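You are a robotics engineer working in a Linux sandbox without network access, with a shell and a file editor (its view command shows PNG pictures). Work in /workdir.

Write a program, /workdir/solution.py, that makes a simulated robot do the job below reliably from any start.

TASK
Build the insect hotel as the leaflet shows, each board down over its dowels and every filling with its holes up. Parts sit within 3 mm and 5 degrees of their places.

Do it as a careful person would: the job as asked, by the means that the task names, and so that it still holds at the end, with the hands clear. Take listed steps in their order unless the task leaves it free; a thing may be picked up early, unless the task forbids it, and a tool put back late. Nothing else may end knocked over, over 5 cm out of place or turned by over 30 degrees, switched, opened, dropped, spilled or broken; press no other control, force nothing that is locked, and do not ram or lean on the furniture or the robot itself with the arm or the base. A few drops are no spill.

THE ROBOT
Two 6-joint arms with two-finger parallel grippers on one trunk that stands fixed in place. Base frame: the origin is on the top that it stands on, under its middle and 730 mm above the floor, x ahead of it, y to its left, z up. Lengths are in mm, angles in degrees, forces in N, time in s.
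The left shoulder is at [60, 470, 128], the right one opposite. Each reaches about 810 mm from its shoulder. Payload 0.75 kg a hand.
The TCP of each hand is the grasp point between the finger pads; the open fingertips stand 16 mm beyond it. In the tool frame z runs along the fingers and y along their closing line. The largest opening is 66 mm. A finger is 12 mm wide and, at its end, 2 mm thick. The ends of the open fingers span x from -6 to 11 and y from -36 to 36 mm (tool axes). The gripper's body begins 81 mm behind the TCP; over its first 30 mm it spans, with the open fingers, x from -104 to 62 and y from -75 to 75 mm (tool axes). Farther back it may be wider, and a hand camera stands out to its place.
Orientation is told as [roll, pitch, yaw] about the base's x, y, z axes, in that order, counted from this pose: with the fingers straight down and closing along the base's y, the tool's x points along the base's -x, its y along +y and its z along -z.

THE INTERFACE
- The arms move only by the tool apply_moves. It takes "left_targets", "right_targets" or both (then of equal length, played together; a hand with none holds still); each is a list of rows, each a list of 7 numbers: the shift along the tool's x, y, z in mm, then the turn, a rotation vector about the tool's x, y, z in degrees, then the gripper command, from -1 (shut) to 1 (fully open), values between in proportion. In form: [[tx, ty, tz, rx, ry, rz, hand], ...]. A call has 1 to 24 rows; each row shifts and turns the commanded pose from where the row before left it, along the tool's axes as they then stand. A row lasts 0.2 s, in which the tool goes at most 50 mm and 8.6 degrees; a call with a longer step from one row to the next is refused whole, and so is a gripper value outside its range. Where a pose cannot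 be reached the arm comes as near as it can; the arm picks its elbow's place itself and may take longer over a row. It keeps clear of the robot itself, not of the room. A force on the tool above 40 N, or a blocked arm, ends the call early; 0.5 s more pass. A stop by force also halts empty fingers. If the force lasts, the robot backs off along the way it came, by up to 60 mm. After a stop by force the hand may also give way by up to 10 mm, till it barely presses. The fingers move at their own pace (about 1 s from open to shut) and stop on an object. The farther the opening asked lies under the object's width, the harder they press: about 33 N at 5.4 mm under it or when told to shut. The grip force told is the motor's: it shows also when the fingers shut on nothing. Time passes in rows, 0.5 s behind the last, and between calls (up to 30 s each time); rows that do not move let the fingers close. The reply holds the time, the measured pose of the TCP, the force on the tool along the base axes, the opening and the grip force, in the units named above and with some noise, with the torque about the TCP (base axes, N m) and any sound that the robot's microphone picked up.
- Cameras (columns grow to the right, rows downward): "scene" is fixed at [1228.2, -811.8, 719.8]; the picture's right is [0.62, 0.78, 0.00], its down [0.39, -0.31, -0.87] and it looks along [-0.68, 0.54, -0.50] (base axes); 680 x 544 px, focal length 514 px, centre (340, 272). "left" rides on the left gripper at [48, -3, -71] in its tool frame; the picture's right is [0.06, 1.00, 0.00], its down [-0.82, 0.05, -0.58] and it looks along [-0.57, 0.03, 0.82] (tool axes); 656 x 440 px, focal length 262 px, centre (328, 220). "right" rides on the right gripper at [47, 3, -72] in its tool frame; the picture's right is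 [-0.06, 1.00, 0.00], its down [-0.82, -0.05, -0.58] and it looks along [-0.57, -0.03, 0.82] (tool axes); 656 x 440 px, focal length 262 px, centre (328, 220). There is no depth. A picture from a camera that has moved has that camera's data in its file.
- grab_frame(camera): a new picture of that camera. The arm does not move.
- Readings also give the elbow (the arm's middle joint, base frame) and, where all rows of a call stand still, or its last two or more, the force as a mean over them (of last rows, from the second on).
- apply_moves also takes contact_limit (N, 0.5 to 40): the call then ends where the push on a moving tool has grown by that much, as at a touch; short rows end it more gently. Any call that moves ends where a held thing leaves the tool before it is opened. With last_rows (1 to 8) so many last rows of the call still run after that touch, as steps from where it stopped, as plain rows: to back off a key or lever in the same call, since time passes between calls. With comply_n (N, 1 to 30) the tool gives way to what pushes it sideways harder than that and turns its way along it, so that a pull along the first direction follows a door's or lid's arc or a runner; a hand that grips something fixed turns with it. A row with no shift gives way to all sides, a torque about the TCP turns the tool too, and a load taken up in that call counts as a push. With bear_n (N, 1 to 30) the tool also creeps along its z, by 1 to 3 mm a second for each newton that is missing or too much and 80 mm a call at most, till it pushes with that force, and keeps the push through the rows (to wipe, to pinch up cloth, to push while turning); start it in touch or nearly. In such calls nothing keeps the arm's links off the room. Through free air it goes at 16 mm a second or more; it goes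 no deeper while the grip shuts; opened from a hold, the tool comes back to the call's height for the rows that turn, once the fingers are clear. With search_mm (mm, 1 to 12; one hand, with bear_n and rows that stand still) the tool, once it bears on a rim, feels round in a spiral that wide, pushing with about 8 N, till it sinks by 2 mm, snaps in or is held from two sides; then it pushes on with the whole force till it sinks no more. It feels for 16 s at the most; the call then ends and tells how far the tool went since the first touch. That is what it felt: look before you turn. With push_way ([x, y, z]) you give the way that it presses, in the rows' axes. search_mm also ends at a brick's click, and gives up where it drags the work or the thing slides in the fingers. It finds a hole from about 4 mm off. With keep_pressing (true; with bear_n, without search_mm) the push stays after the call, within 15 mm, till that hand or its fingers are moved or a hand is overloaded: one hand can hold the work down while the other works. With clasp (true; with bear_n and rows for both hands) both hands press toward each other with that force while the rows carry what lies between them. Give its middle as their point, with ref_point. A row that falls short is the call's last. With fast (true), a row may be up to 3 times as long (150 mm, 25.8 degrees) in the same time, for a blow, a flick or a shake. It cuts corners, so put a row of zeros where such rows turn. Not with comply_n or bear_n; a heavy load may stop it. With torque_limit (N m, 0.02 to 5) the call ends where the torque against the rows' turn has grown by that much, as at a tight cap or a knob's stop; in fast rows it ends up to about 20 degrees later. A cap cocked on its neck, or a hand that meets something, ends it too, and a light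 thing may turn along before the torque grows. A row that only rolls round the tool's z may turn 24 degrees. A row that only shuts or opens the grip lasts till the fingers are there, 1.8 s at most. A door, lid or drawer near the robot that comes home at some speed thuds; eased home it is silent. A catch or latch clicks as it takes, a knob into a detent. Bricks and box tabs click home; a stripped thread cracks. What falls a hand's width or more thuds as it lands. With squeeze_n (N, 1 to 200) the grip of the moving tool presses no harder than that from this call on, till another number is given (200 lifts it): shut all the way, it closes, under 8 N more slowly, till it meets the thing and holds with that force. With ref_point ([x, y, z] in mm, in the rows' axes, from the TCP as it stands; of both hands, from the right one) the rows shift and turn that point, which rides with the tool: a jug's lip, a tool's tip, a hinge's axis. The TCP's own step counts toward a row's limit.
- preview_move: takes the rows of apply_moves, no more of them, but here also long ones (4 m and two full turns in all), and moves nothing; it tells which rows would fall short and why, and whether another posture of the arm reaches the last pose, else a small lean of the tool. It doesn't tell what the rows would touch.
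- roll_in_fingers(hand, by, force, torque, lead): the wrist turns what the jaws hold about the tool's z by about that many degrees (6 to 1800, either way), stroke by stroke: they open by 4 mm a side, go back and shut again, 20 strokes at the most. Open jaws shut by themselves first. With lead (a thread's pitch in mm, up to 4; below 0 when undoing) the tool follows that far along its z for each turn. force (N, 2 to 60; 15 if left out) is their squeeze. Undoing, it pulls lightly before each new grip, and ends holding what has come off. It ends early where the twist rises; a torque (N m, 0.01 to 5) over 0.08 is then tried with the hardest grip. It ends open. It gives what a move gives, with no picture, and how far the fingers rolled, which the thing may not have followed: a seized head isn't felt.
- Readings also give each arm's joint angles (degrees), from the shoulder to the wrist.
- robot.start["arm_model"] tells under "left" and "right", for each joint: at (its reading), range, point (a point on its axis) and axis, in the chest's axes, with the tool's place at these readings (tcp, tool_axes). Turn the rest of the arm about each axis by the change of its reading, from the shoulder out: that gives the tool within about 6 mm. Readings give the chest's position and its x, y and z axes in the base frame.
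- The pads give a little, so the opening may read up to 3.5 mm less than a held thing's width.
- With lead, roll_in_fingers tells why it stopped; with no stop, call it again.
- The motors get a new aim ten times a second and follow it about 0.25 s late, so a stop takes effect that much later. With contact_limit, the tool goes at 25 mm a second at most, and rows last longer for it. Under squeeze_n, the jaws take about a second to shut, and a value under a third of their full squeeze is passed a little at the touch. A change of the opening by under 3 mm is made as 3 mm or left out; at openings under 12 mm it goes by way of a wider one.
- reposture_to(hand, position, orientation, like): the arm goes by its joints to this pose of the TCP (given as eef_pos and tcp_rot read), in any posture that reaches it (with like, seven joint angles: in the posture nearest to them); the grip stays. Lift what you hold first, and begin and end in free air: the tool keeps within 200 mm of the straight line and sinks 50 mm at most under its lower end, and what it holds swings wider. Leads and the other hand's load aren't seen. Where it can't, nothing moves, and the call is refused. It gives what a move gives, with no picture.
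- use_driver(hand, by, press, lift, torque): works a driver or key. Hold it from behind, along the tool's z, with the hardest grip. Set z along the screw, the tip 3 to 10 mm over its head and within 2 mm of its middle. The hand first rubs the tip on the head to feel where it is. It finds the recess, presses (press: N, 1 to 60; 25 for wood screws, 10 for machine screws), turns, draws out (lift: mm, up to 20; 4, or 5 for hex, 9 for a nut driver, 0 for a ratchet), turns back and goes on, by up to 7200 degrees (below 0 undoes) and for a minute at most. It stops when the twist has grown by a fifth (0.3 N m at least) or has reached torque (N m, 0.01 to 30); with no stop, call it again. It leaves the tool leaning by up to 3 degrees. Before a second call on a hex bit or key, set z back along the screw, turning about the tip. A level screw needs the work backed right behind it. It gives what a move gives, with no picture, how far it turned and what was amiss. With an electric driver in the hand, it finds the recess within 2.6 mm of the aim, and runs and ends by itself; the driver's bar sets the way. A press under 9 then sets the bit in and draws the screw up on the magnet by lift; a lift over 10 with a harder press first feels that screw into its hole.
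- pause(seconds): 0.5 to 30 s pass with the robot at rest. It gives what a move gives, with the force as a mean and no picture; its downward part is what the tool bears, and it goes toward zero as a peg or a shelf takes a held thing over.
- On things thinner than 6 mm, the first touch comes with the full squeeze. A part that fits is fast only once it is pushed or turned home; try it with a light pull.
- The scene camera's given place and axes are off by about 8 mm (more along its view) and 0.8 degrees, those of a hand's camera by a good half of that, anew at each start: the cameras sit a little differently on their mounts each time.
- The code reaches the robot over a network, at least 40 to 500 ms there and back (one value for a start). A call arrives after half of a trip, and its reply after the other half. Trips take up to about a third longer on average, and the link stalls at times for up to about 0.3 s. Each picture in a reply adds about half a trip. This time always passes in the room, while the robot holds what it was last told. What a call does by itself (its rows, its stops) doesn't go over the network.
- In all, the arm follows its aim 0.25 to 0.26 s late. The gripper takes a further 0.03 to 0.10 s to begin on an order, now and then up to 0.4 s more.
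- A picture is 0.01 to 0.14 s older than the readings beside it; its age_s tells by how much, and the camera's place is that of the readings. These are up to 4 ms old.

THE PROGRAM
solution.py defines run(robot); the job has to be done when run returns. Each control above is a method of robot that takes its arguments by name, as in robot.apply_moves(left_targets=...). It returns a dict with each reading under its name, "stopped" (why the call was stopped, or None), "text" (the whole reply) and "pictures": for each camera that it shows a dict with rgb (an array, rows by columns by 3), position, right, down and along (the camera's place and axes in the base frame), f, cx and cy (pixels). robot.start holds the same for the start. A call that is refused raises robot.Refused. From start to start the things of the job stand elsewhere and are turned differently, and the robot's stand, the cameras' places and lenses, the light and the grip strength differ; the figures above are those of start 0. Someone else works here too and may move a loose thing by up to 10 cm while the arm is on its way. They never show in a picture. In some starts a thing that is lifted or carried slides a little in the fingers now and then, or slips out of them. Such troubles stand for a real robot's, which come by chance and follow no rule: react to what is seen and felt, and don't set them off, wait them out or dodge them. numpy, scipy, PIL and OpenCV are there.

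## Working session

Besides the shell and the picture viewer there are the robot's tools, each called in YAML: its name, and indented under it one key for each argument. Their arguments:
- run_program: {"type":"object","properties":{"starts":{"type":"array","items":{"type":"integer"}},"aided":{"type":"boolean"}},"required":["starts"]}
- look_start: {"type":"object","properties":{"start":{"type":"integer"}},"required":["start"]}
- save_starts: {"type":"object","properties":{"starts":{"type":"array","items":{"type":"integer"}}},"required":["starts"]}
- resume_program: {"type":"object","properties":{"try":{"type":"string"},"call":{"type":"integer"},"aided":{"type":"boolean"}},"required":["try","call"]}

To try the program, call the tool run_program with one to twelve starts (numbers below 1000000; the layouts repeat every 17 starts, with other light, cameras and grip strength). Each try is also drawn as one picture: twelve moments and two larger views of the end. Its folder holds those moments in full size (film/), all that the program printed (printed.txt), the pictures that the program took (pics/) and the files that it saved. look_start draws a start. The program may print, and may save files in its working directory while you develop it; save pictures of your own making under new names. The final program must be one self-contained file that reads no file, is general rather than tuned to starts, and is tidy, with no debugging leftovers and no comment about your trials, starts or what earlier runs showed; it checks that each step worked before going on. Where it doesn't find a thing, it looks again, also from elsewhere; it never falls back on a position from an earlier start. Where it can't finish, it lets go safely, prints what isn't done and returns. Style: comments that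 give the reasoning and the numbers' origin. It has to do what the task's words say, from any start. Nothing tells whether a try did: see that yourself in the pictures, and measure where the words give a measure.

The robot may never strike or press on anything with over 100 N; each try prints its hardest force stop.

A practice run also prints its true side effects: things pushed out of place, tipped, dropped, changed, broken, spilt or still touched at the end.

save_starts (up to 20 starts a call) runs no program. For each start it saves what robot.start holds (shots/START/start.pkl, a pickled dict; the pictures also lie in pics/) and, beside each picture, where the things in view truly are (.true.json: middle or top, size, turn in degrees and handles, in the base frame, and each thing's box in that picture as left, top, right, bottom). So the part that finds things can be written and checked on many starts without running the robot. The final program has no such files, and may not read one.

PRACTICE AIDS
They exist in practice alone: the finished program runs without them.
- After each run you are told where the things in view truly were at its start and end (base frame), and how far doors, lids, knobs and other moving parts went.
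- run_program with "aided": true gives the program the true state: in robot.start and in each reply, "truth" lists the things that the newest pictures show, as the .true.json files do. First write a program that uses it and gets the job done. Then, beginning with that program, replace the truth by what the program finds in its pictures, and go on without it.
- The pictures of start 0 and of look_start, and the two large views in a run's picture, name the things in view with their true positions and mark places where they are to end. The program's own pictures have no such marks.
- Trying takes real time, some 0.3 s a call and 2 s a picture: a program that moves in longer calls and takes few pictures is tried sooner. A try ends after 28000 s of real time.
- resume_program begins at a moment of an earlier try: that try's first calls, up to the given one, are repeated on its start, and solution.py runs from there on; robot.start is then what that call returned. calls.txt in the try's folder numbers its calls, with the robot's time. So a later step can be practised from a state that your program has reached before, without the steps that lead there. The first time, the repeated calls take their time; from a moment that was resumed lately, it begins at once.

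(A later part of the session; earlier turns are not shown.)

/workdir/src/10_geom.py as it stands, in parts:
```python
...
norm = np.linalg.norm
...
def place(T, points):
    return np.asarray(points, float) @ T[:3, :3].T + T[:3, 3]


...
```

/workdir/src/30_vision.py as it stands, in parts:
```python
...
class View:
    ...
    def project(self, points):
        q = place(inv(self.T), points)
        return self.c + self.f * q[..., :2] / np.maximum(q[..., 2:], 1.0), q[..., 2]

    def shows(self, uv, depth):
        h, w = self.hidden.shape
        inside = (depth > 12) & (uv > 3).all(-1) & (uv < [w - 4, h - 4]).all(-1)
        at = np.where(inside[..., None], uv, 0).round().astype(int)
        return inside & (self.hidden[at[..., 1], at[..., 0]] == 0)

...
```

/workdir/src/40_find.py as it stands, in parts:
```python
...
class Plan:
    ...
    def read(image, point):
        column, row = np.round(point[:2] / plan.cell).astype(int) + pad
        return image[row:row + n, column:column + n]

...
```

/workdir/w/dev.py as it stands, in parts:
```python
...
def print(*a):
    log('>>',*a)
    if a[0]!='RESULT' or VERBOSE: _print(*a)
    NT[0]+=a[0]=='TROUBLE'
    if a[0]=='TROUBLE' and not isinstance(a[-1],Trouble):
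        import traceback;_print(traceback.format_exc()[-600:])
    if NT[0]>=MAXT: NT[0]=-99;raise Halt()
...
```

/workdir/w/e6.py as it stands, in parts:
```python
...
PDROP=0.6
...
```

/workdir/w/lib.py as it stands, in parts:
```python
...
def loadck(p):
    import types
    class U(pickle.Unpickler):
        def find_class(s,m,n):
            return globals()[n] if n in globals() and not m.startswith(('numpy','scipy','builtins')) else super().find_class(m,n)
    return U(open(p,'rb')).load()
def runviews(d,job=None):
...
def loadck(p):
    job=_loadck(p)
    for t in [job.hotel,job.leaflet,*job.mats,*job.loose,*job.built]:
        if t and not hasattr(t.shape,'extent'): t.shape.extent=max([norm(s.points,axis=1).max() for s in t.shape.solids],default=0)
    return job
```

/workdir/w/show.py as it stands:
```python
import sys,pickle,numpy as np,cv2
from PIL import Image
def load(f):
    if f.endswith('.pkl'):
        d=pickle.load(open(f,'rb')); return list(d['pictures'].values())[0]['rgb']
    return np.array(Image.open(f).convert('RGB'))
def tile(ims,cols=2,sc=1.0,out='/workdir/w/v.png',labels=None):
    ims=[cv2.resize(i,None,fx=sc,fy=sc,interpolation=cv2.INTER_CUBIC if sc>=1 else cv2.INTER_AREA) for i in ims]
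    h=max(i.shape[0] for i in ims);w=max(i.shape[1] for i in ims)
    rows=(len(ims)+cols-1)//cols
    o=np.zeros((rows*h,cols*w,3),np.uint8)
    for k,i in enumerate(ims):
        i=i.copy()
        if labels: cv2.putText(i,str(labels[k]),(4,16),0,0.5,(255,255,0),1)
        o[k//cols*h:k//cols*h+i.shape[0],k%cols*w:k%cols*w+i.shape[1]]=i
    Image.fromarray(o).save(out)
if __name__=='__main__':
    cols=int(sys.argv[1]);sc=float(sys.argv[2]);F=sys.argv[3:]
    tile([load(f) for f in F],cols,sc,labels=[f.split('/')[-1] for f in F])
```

```bash
cd /workdir; python3 - <<'E'
import glob,cv2,numpy as np
ims=[]
for s in (17,18,20,23,24,25,27):
    f=sorted(glob.glob(f'runs/030_start{s}/film/*'))[-1];im=cv2.imread(f);print(f,im.shape)
    im=cv2.resize(im[110:400,60:400],None,fx=1.3,fy=1.3,interpolation=cv2.INTER_CUBIC);cv2.putText(im,str(s),(5,20),0,0.7,(0,255,255),2);ims.append(im)
ims.append(ims[0]*0)
cv2.imwrite('w/v.png',np.vstack([np.hstack(ims[:4]),np.hstack(ims[4:])]))
E
for s in 17 18 20 23 24 25 27; do echo "== $s"; grep -h "DROPPED\|SEARCHED\|TRUTH\|TAKE\|TROUBLE\|RESULT" runs/030_start$s/log.txt | sed -n '/DROPPED/,$p' | cut -c1-150 | tail -22; done
```

```text
runs/030_start17/film/11_965s.png (400, 640, 3)
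runs/030_start18/film/11_991s.png (400, 640, 3)
runs/030_start20/film/11_328s.png (400, 640, 3)
runs/030_start23/film/11_955s.png (400, 640, 3)
runs/030_start24/film/11_663s.png (400, 640, 3)
runs/030_start25/film/11_393s.png (400, 640, 3)
runs/030_start27/film/11_889s.png (400, 640, 3)
== 17
[186 353s] DROPPED cross [ 471.8 -265.9  175.6]
[186 353s] >> TROUBLE 2 dropped
[199 374s] SEARCHED 191 [ 471.8 -265.9  175.6] {}
[199 374s] TRUTH [('est brick', [687.0, 423.0, 13.0], 90)]
[199 374s] TAKE cross [ 490.9 -284.1    6.6] [-0. -0.  1.] grip 183 [25. -0. 40.] way [-0.  -0.2 -1. ] skew 0 fam 9
[237 445s] >> RESULT cross [ 0.2  0.1 -0.2 -0.3 -0.2 -0.1] -0.013993264345671719 0.9917695473251029
[237 445s] TAKE cross [ 665.8 -313.3    6.3] [0. 0. 1.] grip 90 [-29.   0.  40.] way [ 0.   0.5 -0.9] skew 5 fam 18
[251 472s] DROPPED cross [ 529.5 -141.7  178.2]
[251 472s] >> TROUBLE 3 dropped
[278 561s] SEARCHED 256 [ 529.5 -141.7  178.2] {'cross': 1}
[278 561s] TRUTH [('cross board', [552.0, -215.0, 74.0], 116), ('divider', [650.0, -172.0, 15.0], 90), ('est brick', [687.0, 423.0, 13.0], 90)]
[300 667s] SEARCHED 278 [ 514.3 -219.9    0. ] {'cross': 1}
[300 667s] TRUTH [('cross board', [552.0, -215.0, 74.0], 116), ('divider', [650.0, -172.0, 15.0], 90), ('est brick', [687.0, 423.0, 13.0], 90)]
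[323 778s] SEARCHED 300 [529.3 295.1   0. ] {'cross': 1}
[323 778s] TRUTH [('cross board', [552.0, -215.0, 74.0], 116), ('divider', [650.0, -172.0, 15.0], 90), ('est brick', [687.0, 423.0, 13.0], 90)]
[343 871s] SEARCHED 323 [431.    9.8   1. ] {'cross': 1}
[343 871s] TRUTH [('cross board', [552.0, -215.0, 74.0], 116), ('divider', [650.0, -172.0, 15.0], 90), ('est brick', [687.0, 423.0, 13.0], 90)]
[364 964s] SEARCHED 343 [ 734.3 -219.9    0. ] {}
[364 964s] TRUTH [('cross board', [552.0, -215.0, 74.0], 116), ('divider', [650.0, -172.0, 15.0], 90), ('est brick', [687.0, 423.0, 13.0], 90)]
== 18
[101 248s] >> TROUBLE 0 dropped
[115 271s] TAKE side [ 280.  -385.    -0.9] [0. 0. 1.] grip 75 [-31.7   0.   40. ] way [ 0.1  0.  -1. ] skew 0 fam 3
[147 326s] >> RESULT side [-0.2  0.3 -0.4  0.4 -0.  -0.3] -0.367549305501484 0.9393063583815029
[147 326s] TAKE side [ 405.7 -415.2    8.9] [-0. -0.  1.] grip 87 [-34.   0.  40.] way [ 0.   0.4 -0.9] skew 0 fam 15
[179 383s] >> RESULT side [-0.3  0.2 -0.4  0.4 -0.  -0.2] -0.3427043824883924 0.8317152103559871
[179 383s] TAKE cross [ 489.7 -415.7    7. ] [-0. -0.  1.] grip 87 [-27.3   0.   40. ] way [ 0.   0.4 -0.9] skew 0 fam 15
[246 488s] >> RESULT cross [ 0.6 -0.4 -0.5 -0.1 -0.2  0.4] -0.308181150277548 0.8164251207729468
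[246 488s] TAKE cross [ 656.9 -421.3    6.4] [0. 0. 1.] grip 81 [-25.   0.  40.] way [-0.   0.2 -1. ] skew 5 fam 9
[259 512s] DROPPED cross [ 496.7 -195.5  150.7]
[259 512s] >> TROUBLE 3 dropped
[268 530s] >> RESULT cross [-0.3 -3.5  7.5  2.6 -0.8 -5.5] 8.051149438572352 0.19597989949748743
[272 537s] >> RESULT cross [-0.3 -1.7  1.  -4.3 -0.3 -1.5] 1.334754384329102 0.11059907834101383
[294 608s] SEARCHED 272 [ 496.7 -195.5  150.7] {'cross': 1, 'reeds': 1}
[294 608s] TRUTH [('cross board', [528.0, -150.0, 49.0], 91), ('d nest block', [538.0, 75.0, 31.0], 11), ('undle', [352.0, 261.0, 13.0], 90)]
[316 704s] SEARCHED 294 [ 515.6 -323.4    0. ] {'cross': 1, 'reeds': 1}
[316 704s] TRUTH [('cross board', [528.0, -150.0, 49.0], 91), ('d nest block', [538.0, 75.0, 31.0], 11), ('undle', [352.0, 261.0, 13.0], 90)]
[339 808s] SEARCHED 316 [520.6 206.6   0. ] {'cross': 1, 'reeds': 1}
[339 808s] TRUTH [('cross board', [528.0, -150.0, 49.0], 91), ('d nest block', [538.0, 75.0, 31.0], 11), ('undle', [352.0, 261.0, 13.0], 90)]
[362 909s] SEARCHED 339 [ 475.8 -117.5   -1.1] {'cross': 1}
[362 909s] TRUTH [('cross board', [528.0, -150.0, 49.0], 91), ('d nest block', [538.0, 75.0, 31.0], 11), ('undle', [352.0, 261.0, 13.0], 90)]
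[382 991s] SEARCHED 362 [ 735.6 -323.4    0. ] {'cross': 1}
[382 991s] TRUTH [('cross board', [528.0, -150.0, 49.0], 91), ('d nest block', [538.0, 75.0, 31.0], 11), ('undle', [352.0, 261.0, 13.0], 90)]
== 20
[87 186s] DROPPED side [ 466.9 -186.1   88.3]
[87 186s] >> TROUBLE 0 dropped
[96 204s] >> RESULT side [-0.2 -0.2 -0.4 -0.3  0.1 -0.1] -0.3141913762269297 0.9380281690140845
[96 204s] TAKE side [ 396.8 -422.     6.5] [ 0. -0.  1.] grip 84 [-32.4   0.   40. ] way [-0.   0.3 -0.9] skew 0 fam 12
[109 229s] DROPPED side [ 456.  -314.3  181.5]
[109 229s] >> TROUBLE 1 dropped
[130 284s] SEARCHED 114 [ 456.  -314.3  181.5] {}
[130 284s] TRUTH [('side board', [414.0, -341.0, 15.0], 90), ('undle', [686.0, 246.0, 13.0], 90)]
[130 284s] >> TROUBLE 1 the side cannot be brought to its place
[133 308s] >> TROUBLE 1 the side cannot be brought to its place
[136 314s] >> TROUBLE 1 the side cannot be brought to its place
[139 321s] >> TROUBLE 1 the side cannot be brought to its place
[142 328s] >> TROUBLE 1 the side cannot be brought to its place
== 23
[249 461s] TAKE divider [ 528.1 -220.3    8. ] [0. 0. 1.] grip 84 [ 0.  0. 40.] way [-0.   0.3 -0.9] skew 0 fam 12
[296 543s] >> RESULT divider [ 0.1 -0.1  0.  -0.4 -0.1  0.7] 0.07877653445540034 0.9263157894736842
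[296 543s] TAKE divider [ 638.9 -221.9    9.5] [-0. -0.  1.] grip 90 [ 0.  0. 40.] way [ 0.   0.5 -0.9] skew 5 fam 18
[342 618s] >> RESULT divider [ 0.6 -0.2 -0.1 -0.4 -0.2  0.7] -0.04123296702408652 0.9836065573770492
[342 618s] TAKE ceiling [ 576.8 -351.1    7. ] [-0. -0.  1.] grip 81 [-38.   0.  40.] way [ 0.   0.3 -1. ] skew 0 fam 9
[399 713s] >> RESULT ceiling [-0.   0.5 -0.2  0.2  0.2 -0. ] 0.006646993830372594 0.9057377049180327
[399 713s] TAKE long roof [ 489.7 -349.2    4.7] [-0.  0.  1.] grip 83 [-35.1   0.   55. ] way [ 0.   0.3 -1. ] skew 0 fam 11
[413 738s] DROPPED long roof [394.9  -5.1 156.6]
[413 738s] >> TROUBLE 7 dropped
[422 754s] >> RESULT long roof [-3.3  5.4 14.4  3.2  3.7 -0.3] 16.853764248100106 0.1423611111111111
[426 760s] >> RESULT long roof [-0.4  0.1 -2.  -0.3  0.7  0.2] -1.5299465695905496 0.08333333333333333
[446 806s] SEARCHED 426 [394.9  -5.1 156.6] {'long roof': 1}
[446 806s] TRUTH [('oof board', [378.0, 26.0, 32.0], 90), ('d nest block', [705.0, 124.0, 30.0], 12), ('undle', [408.0, 360.0, 13.0], 90)]
[468 862s] SEARCHED 446 [ 554.2 -282.1    0. ] {'long roof': 1}
[468 862s] TRUTH [('oof board', [378.0, 26.0, 32.0], 90), ('d nest block', [705.0, 124.0, 30.0], 12), ('undle', [408.0, 360.0, 13.0], 90)]
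[485 919s] SEARCHED 468 [554.2 272.9   0. ] {}
[485 919s] TRUTH [('oof board', [378.0, 26.0, 32.0], 90), ('d nest block', [705.0, 124.0, 30.0], 12), ('undle', [408.0, 360.0, 13.0], 90)]
[485 919s] >> TROUBLE 7 the long roof cannot be brought to its place
[488 934s] >> TROUBLE 7 the long roof cannot be brought to its place
[491 941s] >> TROUBLE 7 the long roof cannot be brought to its place
[494 948s] >> TROUBLE 7 the long roof cannot be brought to its place
[497 955s] >> TROUBLE 7 the long roof cannot be brought to its place
== 24
[134 288s] TAKE side [ 411.4 -110.    18. ] [0.8 0.6 0.2] grip 323 [ 0.   0.  27.5] way [-0.4  0.7 -0.6] skew -21 fam -1
[143 315s] >> TROUBLE 1 the fingers missed the side
[148 325s] TAKE side [ 409.6 -108.6   17.1] [0.8 0.6 0.3] grip 321 [ 0.   0.  27.5] way [-0.2  0.7 -0.7] skew -15 fam -1
[154 340s] >> TROUBLE 1 the side does not show where it was
[161 355s] >> RESULT side [-2.5 -2.2 -2.2 -8.1 -2.5  1.1] -0.6984285303581288 0.184
[165 362s] >> RESULT side [  4.7  -1.1 -24.    0.2  -2.8   2. ] -22.15897909990919 0.3348623853211009
[181 402s] SEARCHED 165 [ 409.6 -108.6   17.1] {}
[181 402s] TRUTH [('side board', [419.0, -113.0, 26.0], 108), ('d nest block', [579.0, 16.0, 30.0], 12)]
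[181 402s] TAKE side [ 390.4 -131.4   17.7] [0.8 0.6 0.2] grip 322 [ 0.   0.  27.5] way [-0.3  0.7 -0.6] skew -21 fam -1
[190 427s] >> TROUBLE 1 the right arm stopped: stopped in row 3 (right hand): the held thing left the tool; the commanded pose is now the measured one
[199 447s] >> RESULT side [ 1.2  8.3 -3.3 -1.3 -0.9  0.4] -2.6391570487031686 0.2595419847328244
[203 454s] >> RESULT side [ 2.4  6.1 -6.2 -1.1 -0.3  0.1] -5.886294545552175 0.26609442060085836
[219 498s] SEARCHED 203 [ 417.3 -117.    64.3] {}
[219 498s] TRUTH [('side board', [408.0, -126.0, 26.0], 108), ('d nest block', [579.0, 16.0, 30.0], 12)]
[219 498s] TAKE side [ 379.2 -143.2   16.8] [0.8 0.6 0.2] grip 322 [ 0.   0.  27.5] way [-0.3  0.7 -0.6] skew -21 fam -1
[230 528s] >> TROUBLE 1 the right arm stopped: stopped in row 3 (right hand): the held thing left the tool; the commanded pose is now the measured one
[239 548s] >> RESULT side [ -5.   -3.2 -27.   -6.5   0.4   0.4] -26.674288609936347 0.35443037974683544
[243 556s] >> RESULT side [  4.4   3.3 -11.6  -1.2  -1.1   0.5] -10.792926478159515 0.2775330396475771
[265 634s] SEARCHED 243 [ 407.4 -131.2   73.2] {}
[265 634s] TRUTH [('side board', [404.0, -132.0, 26.0], 108), ('d nest block', [579.0, 16.0, 30.0], 12)]
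[265 634s] TAKE side [ 373.6 -149.5   18.8] [0.8 0.6 0.2] grip 322 [ 0.   0.  27.5] way [-0.3  0.7 -0.6] skew -21 fam -1
[274 663s] >> TROUBLE 1 the right arm stopped: stopped in row 3 (right hand): the held thing left the tool; the commanded pose is now the measured one
== 25
[116 235s] DROPPED side [402.8 -64.7 159.6]
[116 235s] >> TROUBLE 1 dropped
[125 254s] >> RESULT side [ 2.2  1.  -9.6 -2.9 -2.6  1.3] -7.726260763083459 0.2549019607843137
[129 261s] >> RESULT side [ -1.3   1.4 -10.9  -2.1  -0.2  -0.1] -10.713330492512391 0.16379310344827586
[151 331s] SEARCHED 129 [402.8 -64.7 159.6] {}
[151 331s] TRUTH [('side board', [360.0, -2.0, 26.0], 103), ('undle', [476.0, 97.0, 13.0], 90)]
[151 331s] TAKE side [338.  -13.3  18.2] [0.8 0.5 0.1] grip 323 [ 0.   0.  27.5] way [-0.4  0.7 -0.6] skew -10 fam -1
[173 387s] TAKE side [-140.8 -164.4   66.8] [0.9 0.3 0. ] grip 84 [-32.4   0.   40. ] way [-0.9 -0.3 -0.3] skew -15 fam 12
[174 390s] >> TROUBLE 1 the right arm stopped: out of reach
[175 391s] >> TROUBLE 1 the right arm stopped: out of reach
[176 392s] >> TROUBLE 1 the right arm stopped: out of reach
[177 392s] >> TROUBLE 1 the right arm stopped: out of reach
[178 393s] >> TROUBLE 1 the right arm stopped: out of reach
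== 27
[170 354s] DROPPED side [ 560.1 -131.2  123. ]
[170 354s] >> TROUBLE 1 dropped
[180 375s] >> RESULT side [ -5.6   7.5 -12.4  -0.1   2.5  -1.6] -10.748288766459964 0.3584070796460177
[184 388s] >> RESULT side [ -8.8   4.7 -15.4   2.6   3.5  -2.8] -12.921118321345915 0.43555555555555553
[204 459s] SEARCHED 184 [ 560.1 -131.2  123. ] {'side': 1}
[204 459s] TRUTH [('side board', [526.0, -96.0, 27.0], 110), ('est brick', [421.0, 282.0, 30.0], 12)]
[226 575s] SEARCHED 204 [ 562.6 -287.6    0. ] {'side': 1}
[226 575s] TRUTH [('side board', [526.0, -96.0, 27.0], 110), ('est brick', [421.0, 282.0, 30.0], 12)]
[248 696s] SEARCHED 226 [582.6 232.4   0. ] {'side': 1}
[248 696s] TRUTH [('side board', [526.0, -96.0, 27.0], 110), ('est brick', [421.0, 282.0, 30.0], 12)]
[271 798s] SEARCHED 248 [497.4 -55.8  -0.7] {'side': 1}
[271 798s] TRUTH [('side board', [526.0, -96.0, 27.0], 110), ('est brick', [421.0, 282.0, 30.0], 12)]
[291 888s] SEARCHED 271 [ 782.6 -287.6    0. ] {'side': 1}
[291 888s] TRUTH [('side board', [526.0, -96.0, 27.0], 110), ('est brick', [421.0, 282.0, 30.0], 12)]
```

View /workdir/w/v.png

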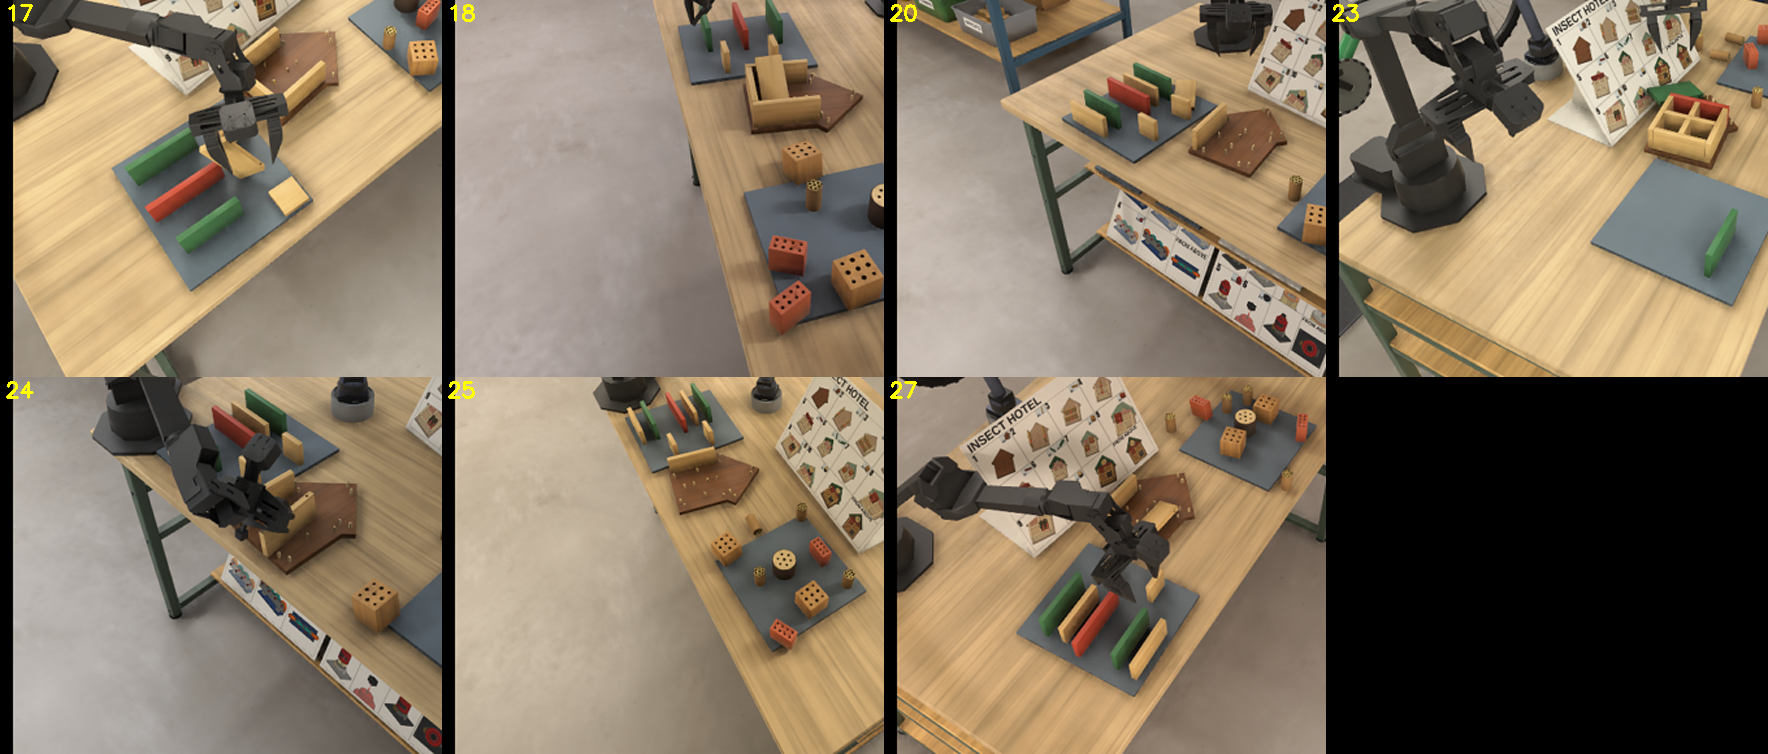

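```bash
cd /workdir; for d in 026_start2 028_start9 029_start9; do echo == $d; grep -B6 -A3 "TROUBLE.*left the" runs/$d/log.txt | grep -v "fit \|settle" | cut -c1-130; done; grep -A12 "TROUBLE.*left the" runs/026_start2/log.txt | tail -3 | cut -c1-150; grep -h "TAKE" runs/026_start2/log.txt runs/028_start9/log.txt | cut -c1-120
```

```text
== 026_start2
[130 279s] r travel 2 [ 224. -337.   97.] err [ 0.1 -1.8 -4.5 -0.9  0.8  0.2] dq [-36 109   9  -7   0 -54] F [-0.7 -1.2  4. ] op 2
[133 284s] r slide 3 [ 225. -334.   66.] err [ 0.   0.8  0.3  0.1  0.1 -0.1] dq [ 15  10 -13   1   4  29] F [-1.   0.3  4.6] op 22
[134 285s] r grip 0 10.8
[135 287s] TEXT stopped in row 7 (right hand): the held thing left the tool; the commanded pose is now the measured one ['stopped 
[135 287s] >> TROUBLE 2 the right arm stopped: stopped in row 7 (right hand): the held thing left the tool; the commanded pose is 
[137 290s] r grip 10.0 10.1
[138 292s] r rise 4 [ 225. -338.  191.] err [-0.1 -2.   0.9  0.1  0.1 -0.3] dq [-63 -31  -2  24  34 -38] F [ 0.   0.7 -4.7] op 10.
[139 295s] r travel 10 [317. -54. 193.] err [  0.3   3.5 -10.1  -1.6   0.4   0.1] dq [  39  199 -132  -50   92   24] F [-6.1 -9.2 
== 028_start9
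[76 162s] r slide 4 [ 459. -391.   66.] err [-0.5 -0.2  0.4 -0.  -0.2 -0.1] dq [ -3 -26  31   5 -28  -9] F [-0.3  0.6  2.7] op 22.
[77 163s] r grip 0 11.0
[78 165s] TEXT stopped in row 6 (right hand): the held thing left the tool; the commanded pose is now the measured one ['stopped i
[78 165s] >> TROUBLE 0 the right arm stopped: stopped in row 6 (right hand): the held thing left the tool; the commanded pose is n
[80 167s] r grip 10.0 9.9
[81 169s] r rise 5 [ 458. -393.  189.] err [-0.9 -0.5 -0.6 -0.2  0.3  0.1] dq [  1   2   6 -17  19   2] F [ 0.1 -0.4 -4.4] op 9.9 
[82 173s] r travel 12 [ 454. -129.  206.] err [ 2.2  0.9 -6.3 -1.   0.2 -0.1] dq [ 18 117 -79 -68  43  20] F [-7.4 -8.1 -3.9] op 6
== 029_start9
[65 148s] r slide 4 [ 627. -390.   64.] err [-0.7 -0.8 -0.7 -0.3  0.1 -0.1] dq [ -1 -14  31 -26  -9   4] F [-1.7 -0.2  1.2] op 22.
[66 150s] r grip 0 11.0
[67 152s] r rise 7 [ 627. -391.  153.] err [ 0.1 -0.2  1.3  0.5  0.4  0.1] dq [ -15  145 -291   73  161  102] F [ 1.5  0.3 -3.4] o
[69 160s] TEXT stopped in row 5 (right hand): the held thing left the tool; the commanded pose is now the measured one ['stopped i
[69 160s] >> TROUBLE 0 the right arm stopped: stopped in row 5 (right hand): the held thing left the tool; the commanded pose is n
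[71 162s] r grip 10.0 9.9
[72 164s] r rise 4 [ 537. -110.  184.] err [-0.3 -1.1 -5.9 -0.6  0.5 -0.1] dq [-2 38 29 -7 17  1] F [-6.1 -7.8 -2.6] op 9.9 
[73 166s] r travel 7 [ 525. -116.  198.] err [ 1.   1.2  1.5  0.2 -0.2  0.3] dq [  0  36 -89  10  25 -32] F [-10.2  -7.4  -4.8] op
[146 309s] r settle 4 [ 123. -203.   89.] err [ 1.  -0.   0.8  0.1 -0.1  0. ] dq [-15 -13  -5 -11   6 -11] F [0.4 1.3 3.4] op 23.1 
[147 311s] r slide 4 [ 121. -202.   66.] err [-0.4  0.6  0.7 -0.1  0.   0.2] dq [ 10   3 -19   2  21  -9] F [-0.5  0.8  2. ] op 23.1 
[148 312s] r grip 0 10.8
[48 110s] TAKE side [ 191.8 -253.    10.5] [-0.  0.  1.] grip 84 [-31.7   0.   40. ] way [ 0.3  0.2 -0.9] skew 0 fam 12
[99 214s] TAKE side [  85.2 -123.8   10.2] [ 0. -0.  1.] grip 84 [-31.7   0.   40. ] way [ 0.3  0.2 -0.9] skew 0 fam 12
[127 272s] TAKE cross [ 247.  -318.1    6.7] [ 0. -0.  1.] grip 84 [-25.   0.  40.] way [ 0.3  0.2 -0.9] skew 0 fam 12
[140 295s] TAKE cross [ 140.3 -188.9    6.7] [-0.  0.  1.] grip 75 [-25.   0.  40.] way [ 0.1  0.1 -1. ] skew 0 fam 3
[186 383s] TAKE cross [ 236.3 -326.7   11.3] [0. 0. 1.] grip 84 [-25.   0.  40.] way [ 0.3  0.2 -0.9] skew 0 fam 12
[223 449s] TAKE divider [ 305.2 -182.6    9.9] [-0.  0.  1.] grip 84 [ 0.  0. 40.] way [ 0.3  0.2 -0.9] skew 0 fam 12
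[269 529s] TAKE divider [235.4 -96.7   8.1] [-0. -0.  1.] grip 84 [ 0.  0. 40.] way [ 0.3  0.2 -0.9] skew 0 fam 12
[304 588s] TAKE ceiling [ 167.1 -222.1    4.2] [-0.  0.  1.] grip 84 [-38.   0.  40.] way [ 0.3  0.2 -0.9] skew 0 fam 12
[348 664s] TAKE long roof [ 113.8 -153.1    3.7] [-0.  0.  1.] grip 84 [-31.1   0.   49. ] way [ 0.3  0.2 -0.9] skew 0 f
[385 728s] TAKE short roof [ 221.  -285.8    6.6] [-0. -0.  1.] grip 75 [-24.8   0.   49. ] way [ 0.1  0.1 -1. ] skew 0 
[471 880s] TAKE block [675.  282.3  10.3] [-0. -0.  1.] grip 360 [ 0.  0. 40.] way [ 0.5 -0.1 -0.9] skew 0 fam 12
[499 945s] TAKE block [654.8  71.8   4.3] [ 0.1 -0.1  1. ] grip 367 [ 0. 12. 40.] way [ 0.6  0.1 -0.8] skew 15 fam 19
[528 1006s] TAKE brick [537.6 305.5  10.5] [-0. -0.  1.] grip 342 [ 0.  0. 40.] way [ 0.3  0.3 -0.9] skew 0 fam 24
[556 1060s] TAKE brick [714.9 220.3   7.7] [ 0. -0.  1.] grip 346 [ 0.  0. 40.] way [ 0.5 -0.4 -0.8] skew 0 fam 28
[630 1198s] TAKE reeds [581.2 369.3   8.2] [0. 0. 1.] grip 1962 [ 1.3 -0.3 40. ] way [ 0.3 -0.1 -0.9] skew 0 fam 4
[657 1254s] TAKE reeds [555.5  20.    0.3] [0. 0. 1.] grip 1800 [ 1.4 -1.4 40. ] way [ 0.4 -0.3 -0.9] skew 0 fam 6
[685 1308s] TAKE reeds [679.9 168.8  10. ] [ 0. -0.  1.] grip 1883 [ 2.  -1.2 40. ] way [ 0.5 -0.2 -0.8] skew 0 fam 7
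[692 1324s] TAKE reeds [503.2 321.3  15.4] [-0.6  0.8 -0. ] grip 1557 [-0. -3. 40.] way [ 0.4 -0.6 -0.7] skew 0 fam 9
[728 1405s] TAKE reeds [607.5 120.2   9.6] [ 0. -0.  1.] grip 1881 [ 1.4 -0.8 40. ] way [ 0.4 -0.2 -0.9] skew 0 fam 5
[755 1457s] TAKE log [566.6 212.5   9.8] [-0.  0.  1.] grip 1882 [ 1.7 -1.  40. ] way [ 0.4 -0.3 -0.9] skew 0 fam 6
[69 146s] TAKE side [ 458.  -355.8    9.1] [-0. -0.  1.] grip 84 [-32.4   0.   40. ] way [-0.   0.4 -0.9] skew 0 fam 12
[83 173s] TAKE side [ 626.1 -345.5    9.1] [-0. -0.  1.] grip 75 [-31.7   0.   40. ] way [ 0.   0.1 -1. ] skew 0 fam 3
[121 244s] TAKE side [ 458.1 -364.2    9.8] [-0. -0.  1.] grip 198 [39. -0. 40.] way [ 0.  -0.6 -0.8] skew 0 fam 24
```

```bash
cd /workdir
export OMP_NUM_THREADS=1 OPENBLAS_NUM_THREADS=1; for s in 17 18 20 23 24 25 27; do ls runs/030_start$s/ck* | sed 's/.*ck//;s/.pk//' | tr '\n' ' '; echo; done; cat > w/cases.py <<'E'
exec(open('/workdir/w/lib.py').read())
CASES={'17':('030_start17',278,256,278,'cross',(552,-215,74),(529.5,-141.7)),
'17d':('030_start17',278,256,278,'divider',(650,-172,15),(529.5,-141.7)),
'18':('030_start18',294,272,294,'cross',(528,-150,49),(496.7,-195.5)),
'20':('030_start20',130,114,130,'side',(414,-341,15),(456,-314)),
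'23':('030_start23',446,426,446,'long roof',(378,26,32),(395,-5)),
'24':('030_start24',181,165,181,'side',(419,-113,26),(409,-108)),
'25':('030_start25',151,129,151,'side',(360,-2,26),(403,-65)),
'27':('030_start27',204,184,204,'side',(526,-96,27),(560,-131)),
'9':('029_start9',174,125,144,'side',(315,-436,66),(288,-440))}
def case(c):
    d,ck,a,b,kind,true,centre=CASES[c];d='/workdir/runs/'+d
    job=loadck(f'{d}/ck{ck:04d}.pk');V=runviews(d);views=[V[n] for n in V if a<n<=b]
    job.loose=[p for p in job.loose if not (p.kind==kind and norm(place(p.T,27*Z)-true)<40)]
    if c=='9': job.hotel=loadck(f'{d}/ck0059.pk').hotel
    return job,views,kind,np.array(true,float),np.r_[centre,0]
def crop(v,p,im=None,r=110):
    uv,d=v.project(np.array([p]));im=np.clip(v.rgb,0,255).astype('u1') if im is None else im
    u,w=np.clip(uv[0],-r,900).astype(int);return np.pad(im,((400,500),(400,500),(0,0)))[w+400-r:w+400+r,u+400-r:u+400+r]
E
cat > w/u1.py <<'E'
exec(open('/workdir/w/cases.py').read())
rows=[]
for c in ('17','18','20','23','24','27'):
    job,views,kind,true,centre=case(c)
    vs=[v for v in views if v.shows(*v.project(true[None]))[0]];print(c,len(views),len(vs))
    rows.append(np.hstack([crop(v,true) for v in (vs*7)[:7]]))
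cv2.imwrite('w/v.png',np.vstack(rows)[...,::-1])
E
python3 w/u1.py
```

```text
0034 0042 0055 0072 0103 0144 0175 0186 0199 0237 0251 0278 0300 0323 0343 0364 
0034 0042 0065 0084 0101 0147 0179 0246 0259 0294 0316 0339 0362 0382 
0035 0043 0052 0071 0087 0096 0109 0130 0133 0136 0139 0142 
0034 0042 0055 0087 0121 0167 0184 0193 0249 0296 0342 0399 0413 0446 0468 0485 0488 0491 0494 0497 
0032 0040 0049 0054 0057 0086 0099 0134 0143 0154 0181 0190 0219 0230 0265 0274 
0038 0046 0055 0087 0104 0116 0151 0174 0175 0176 0177 0178 
0034 0042 0055 0074 0106 0155 0170 0204 0226 0248 0271 0291 
17 10 7
18 10 8
20 8 3
23 10 8
24 8 6
27 10 6
```

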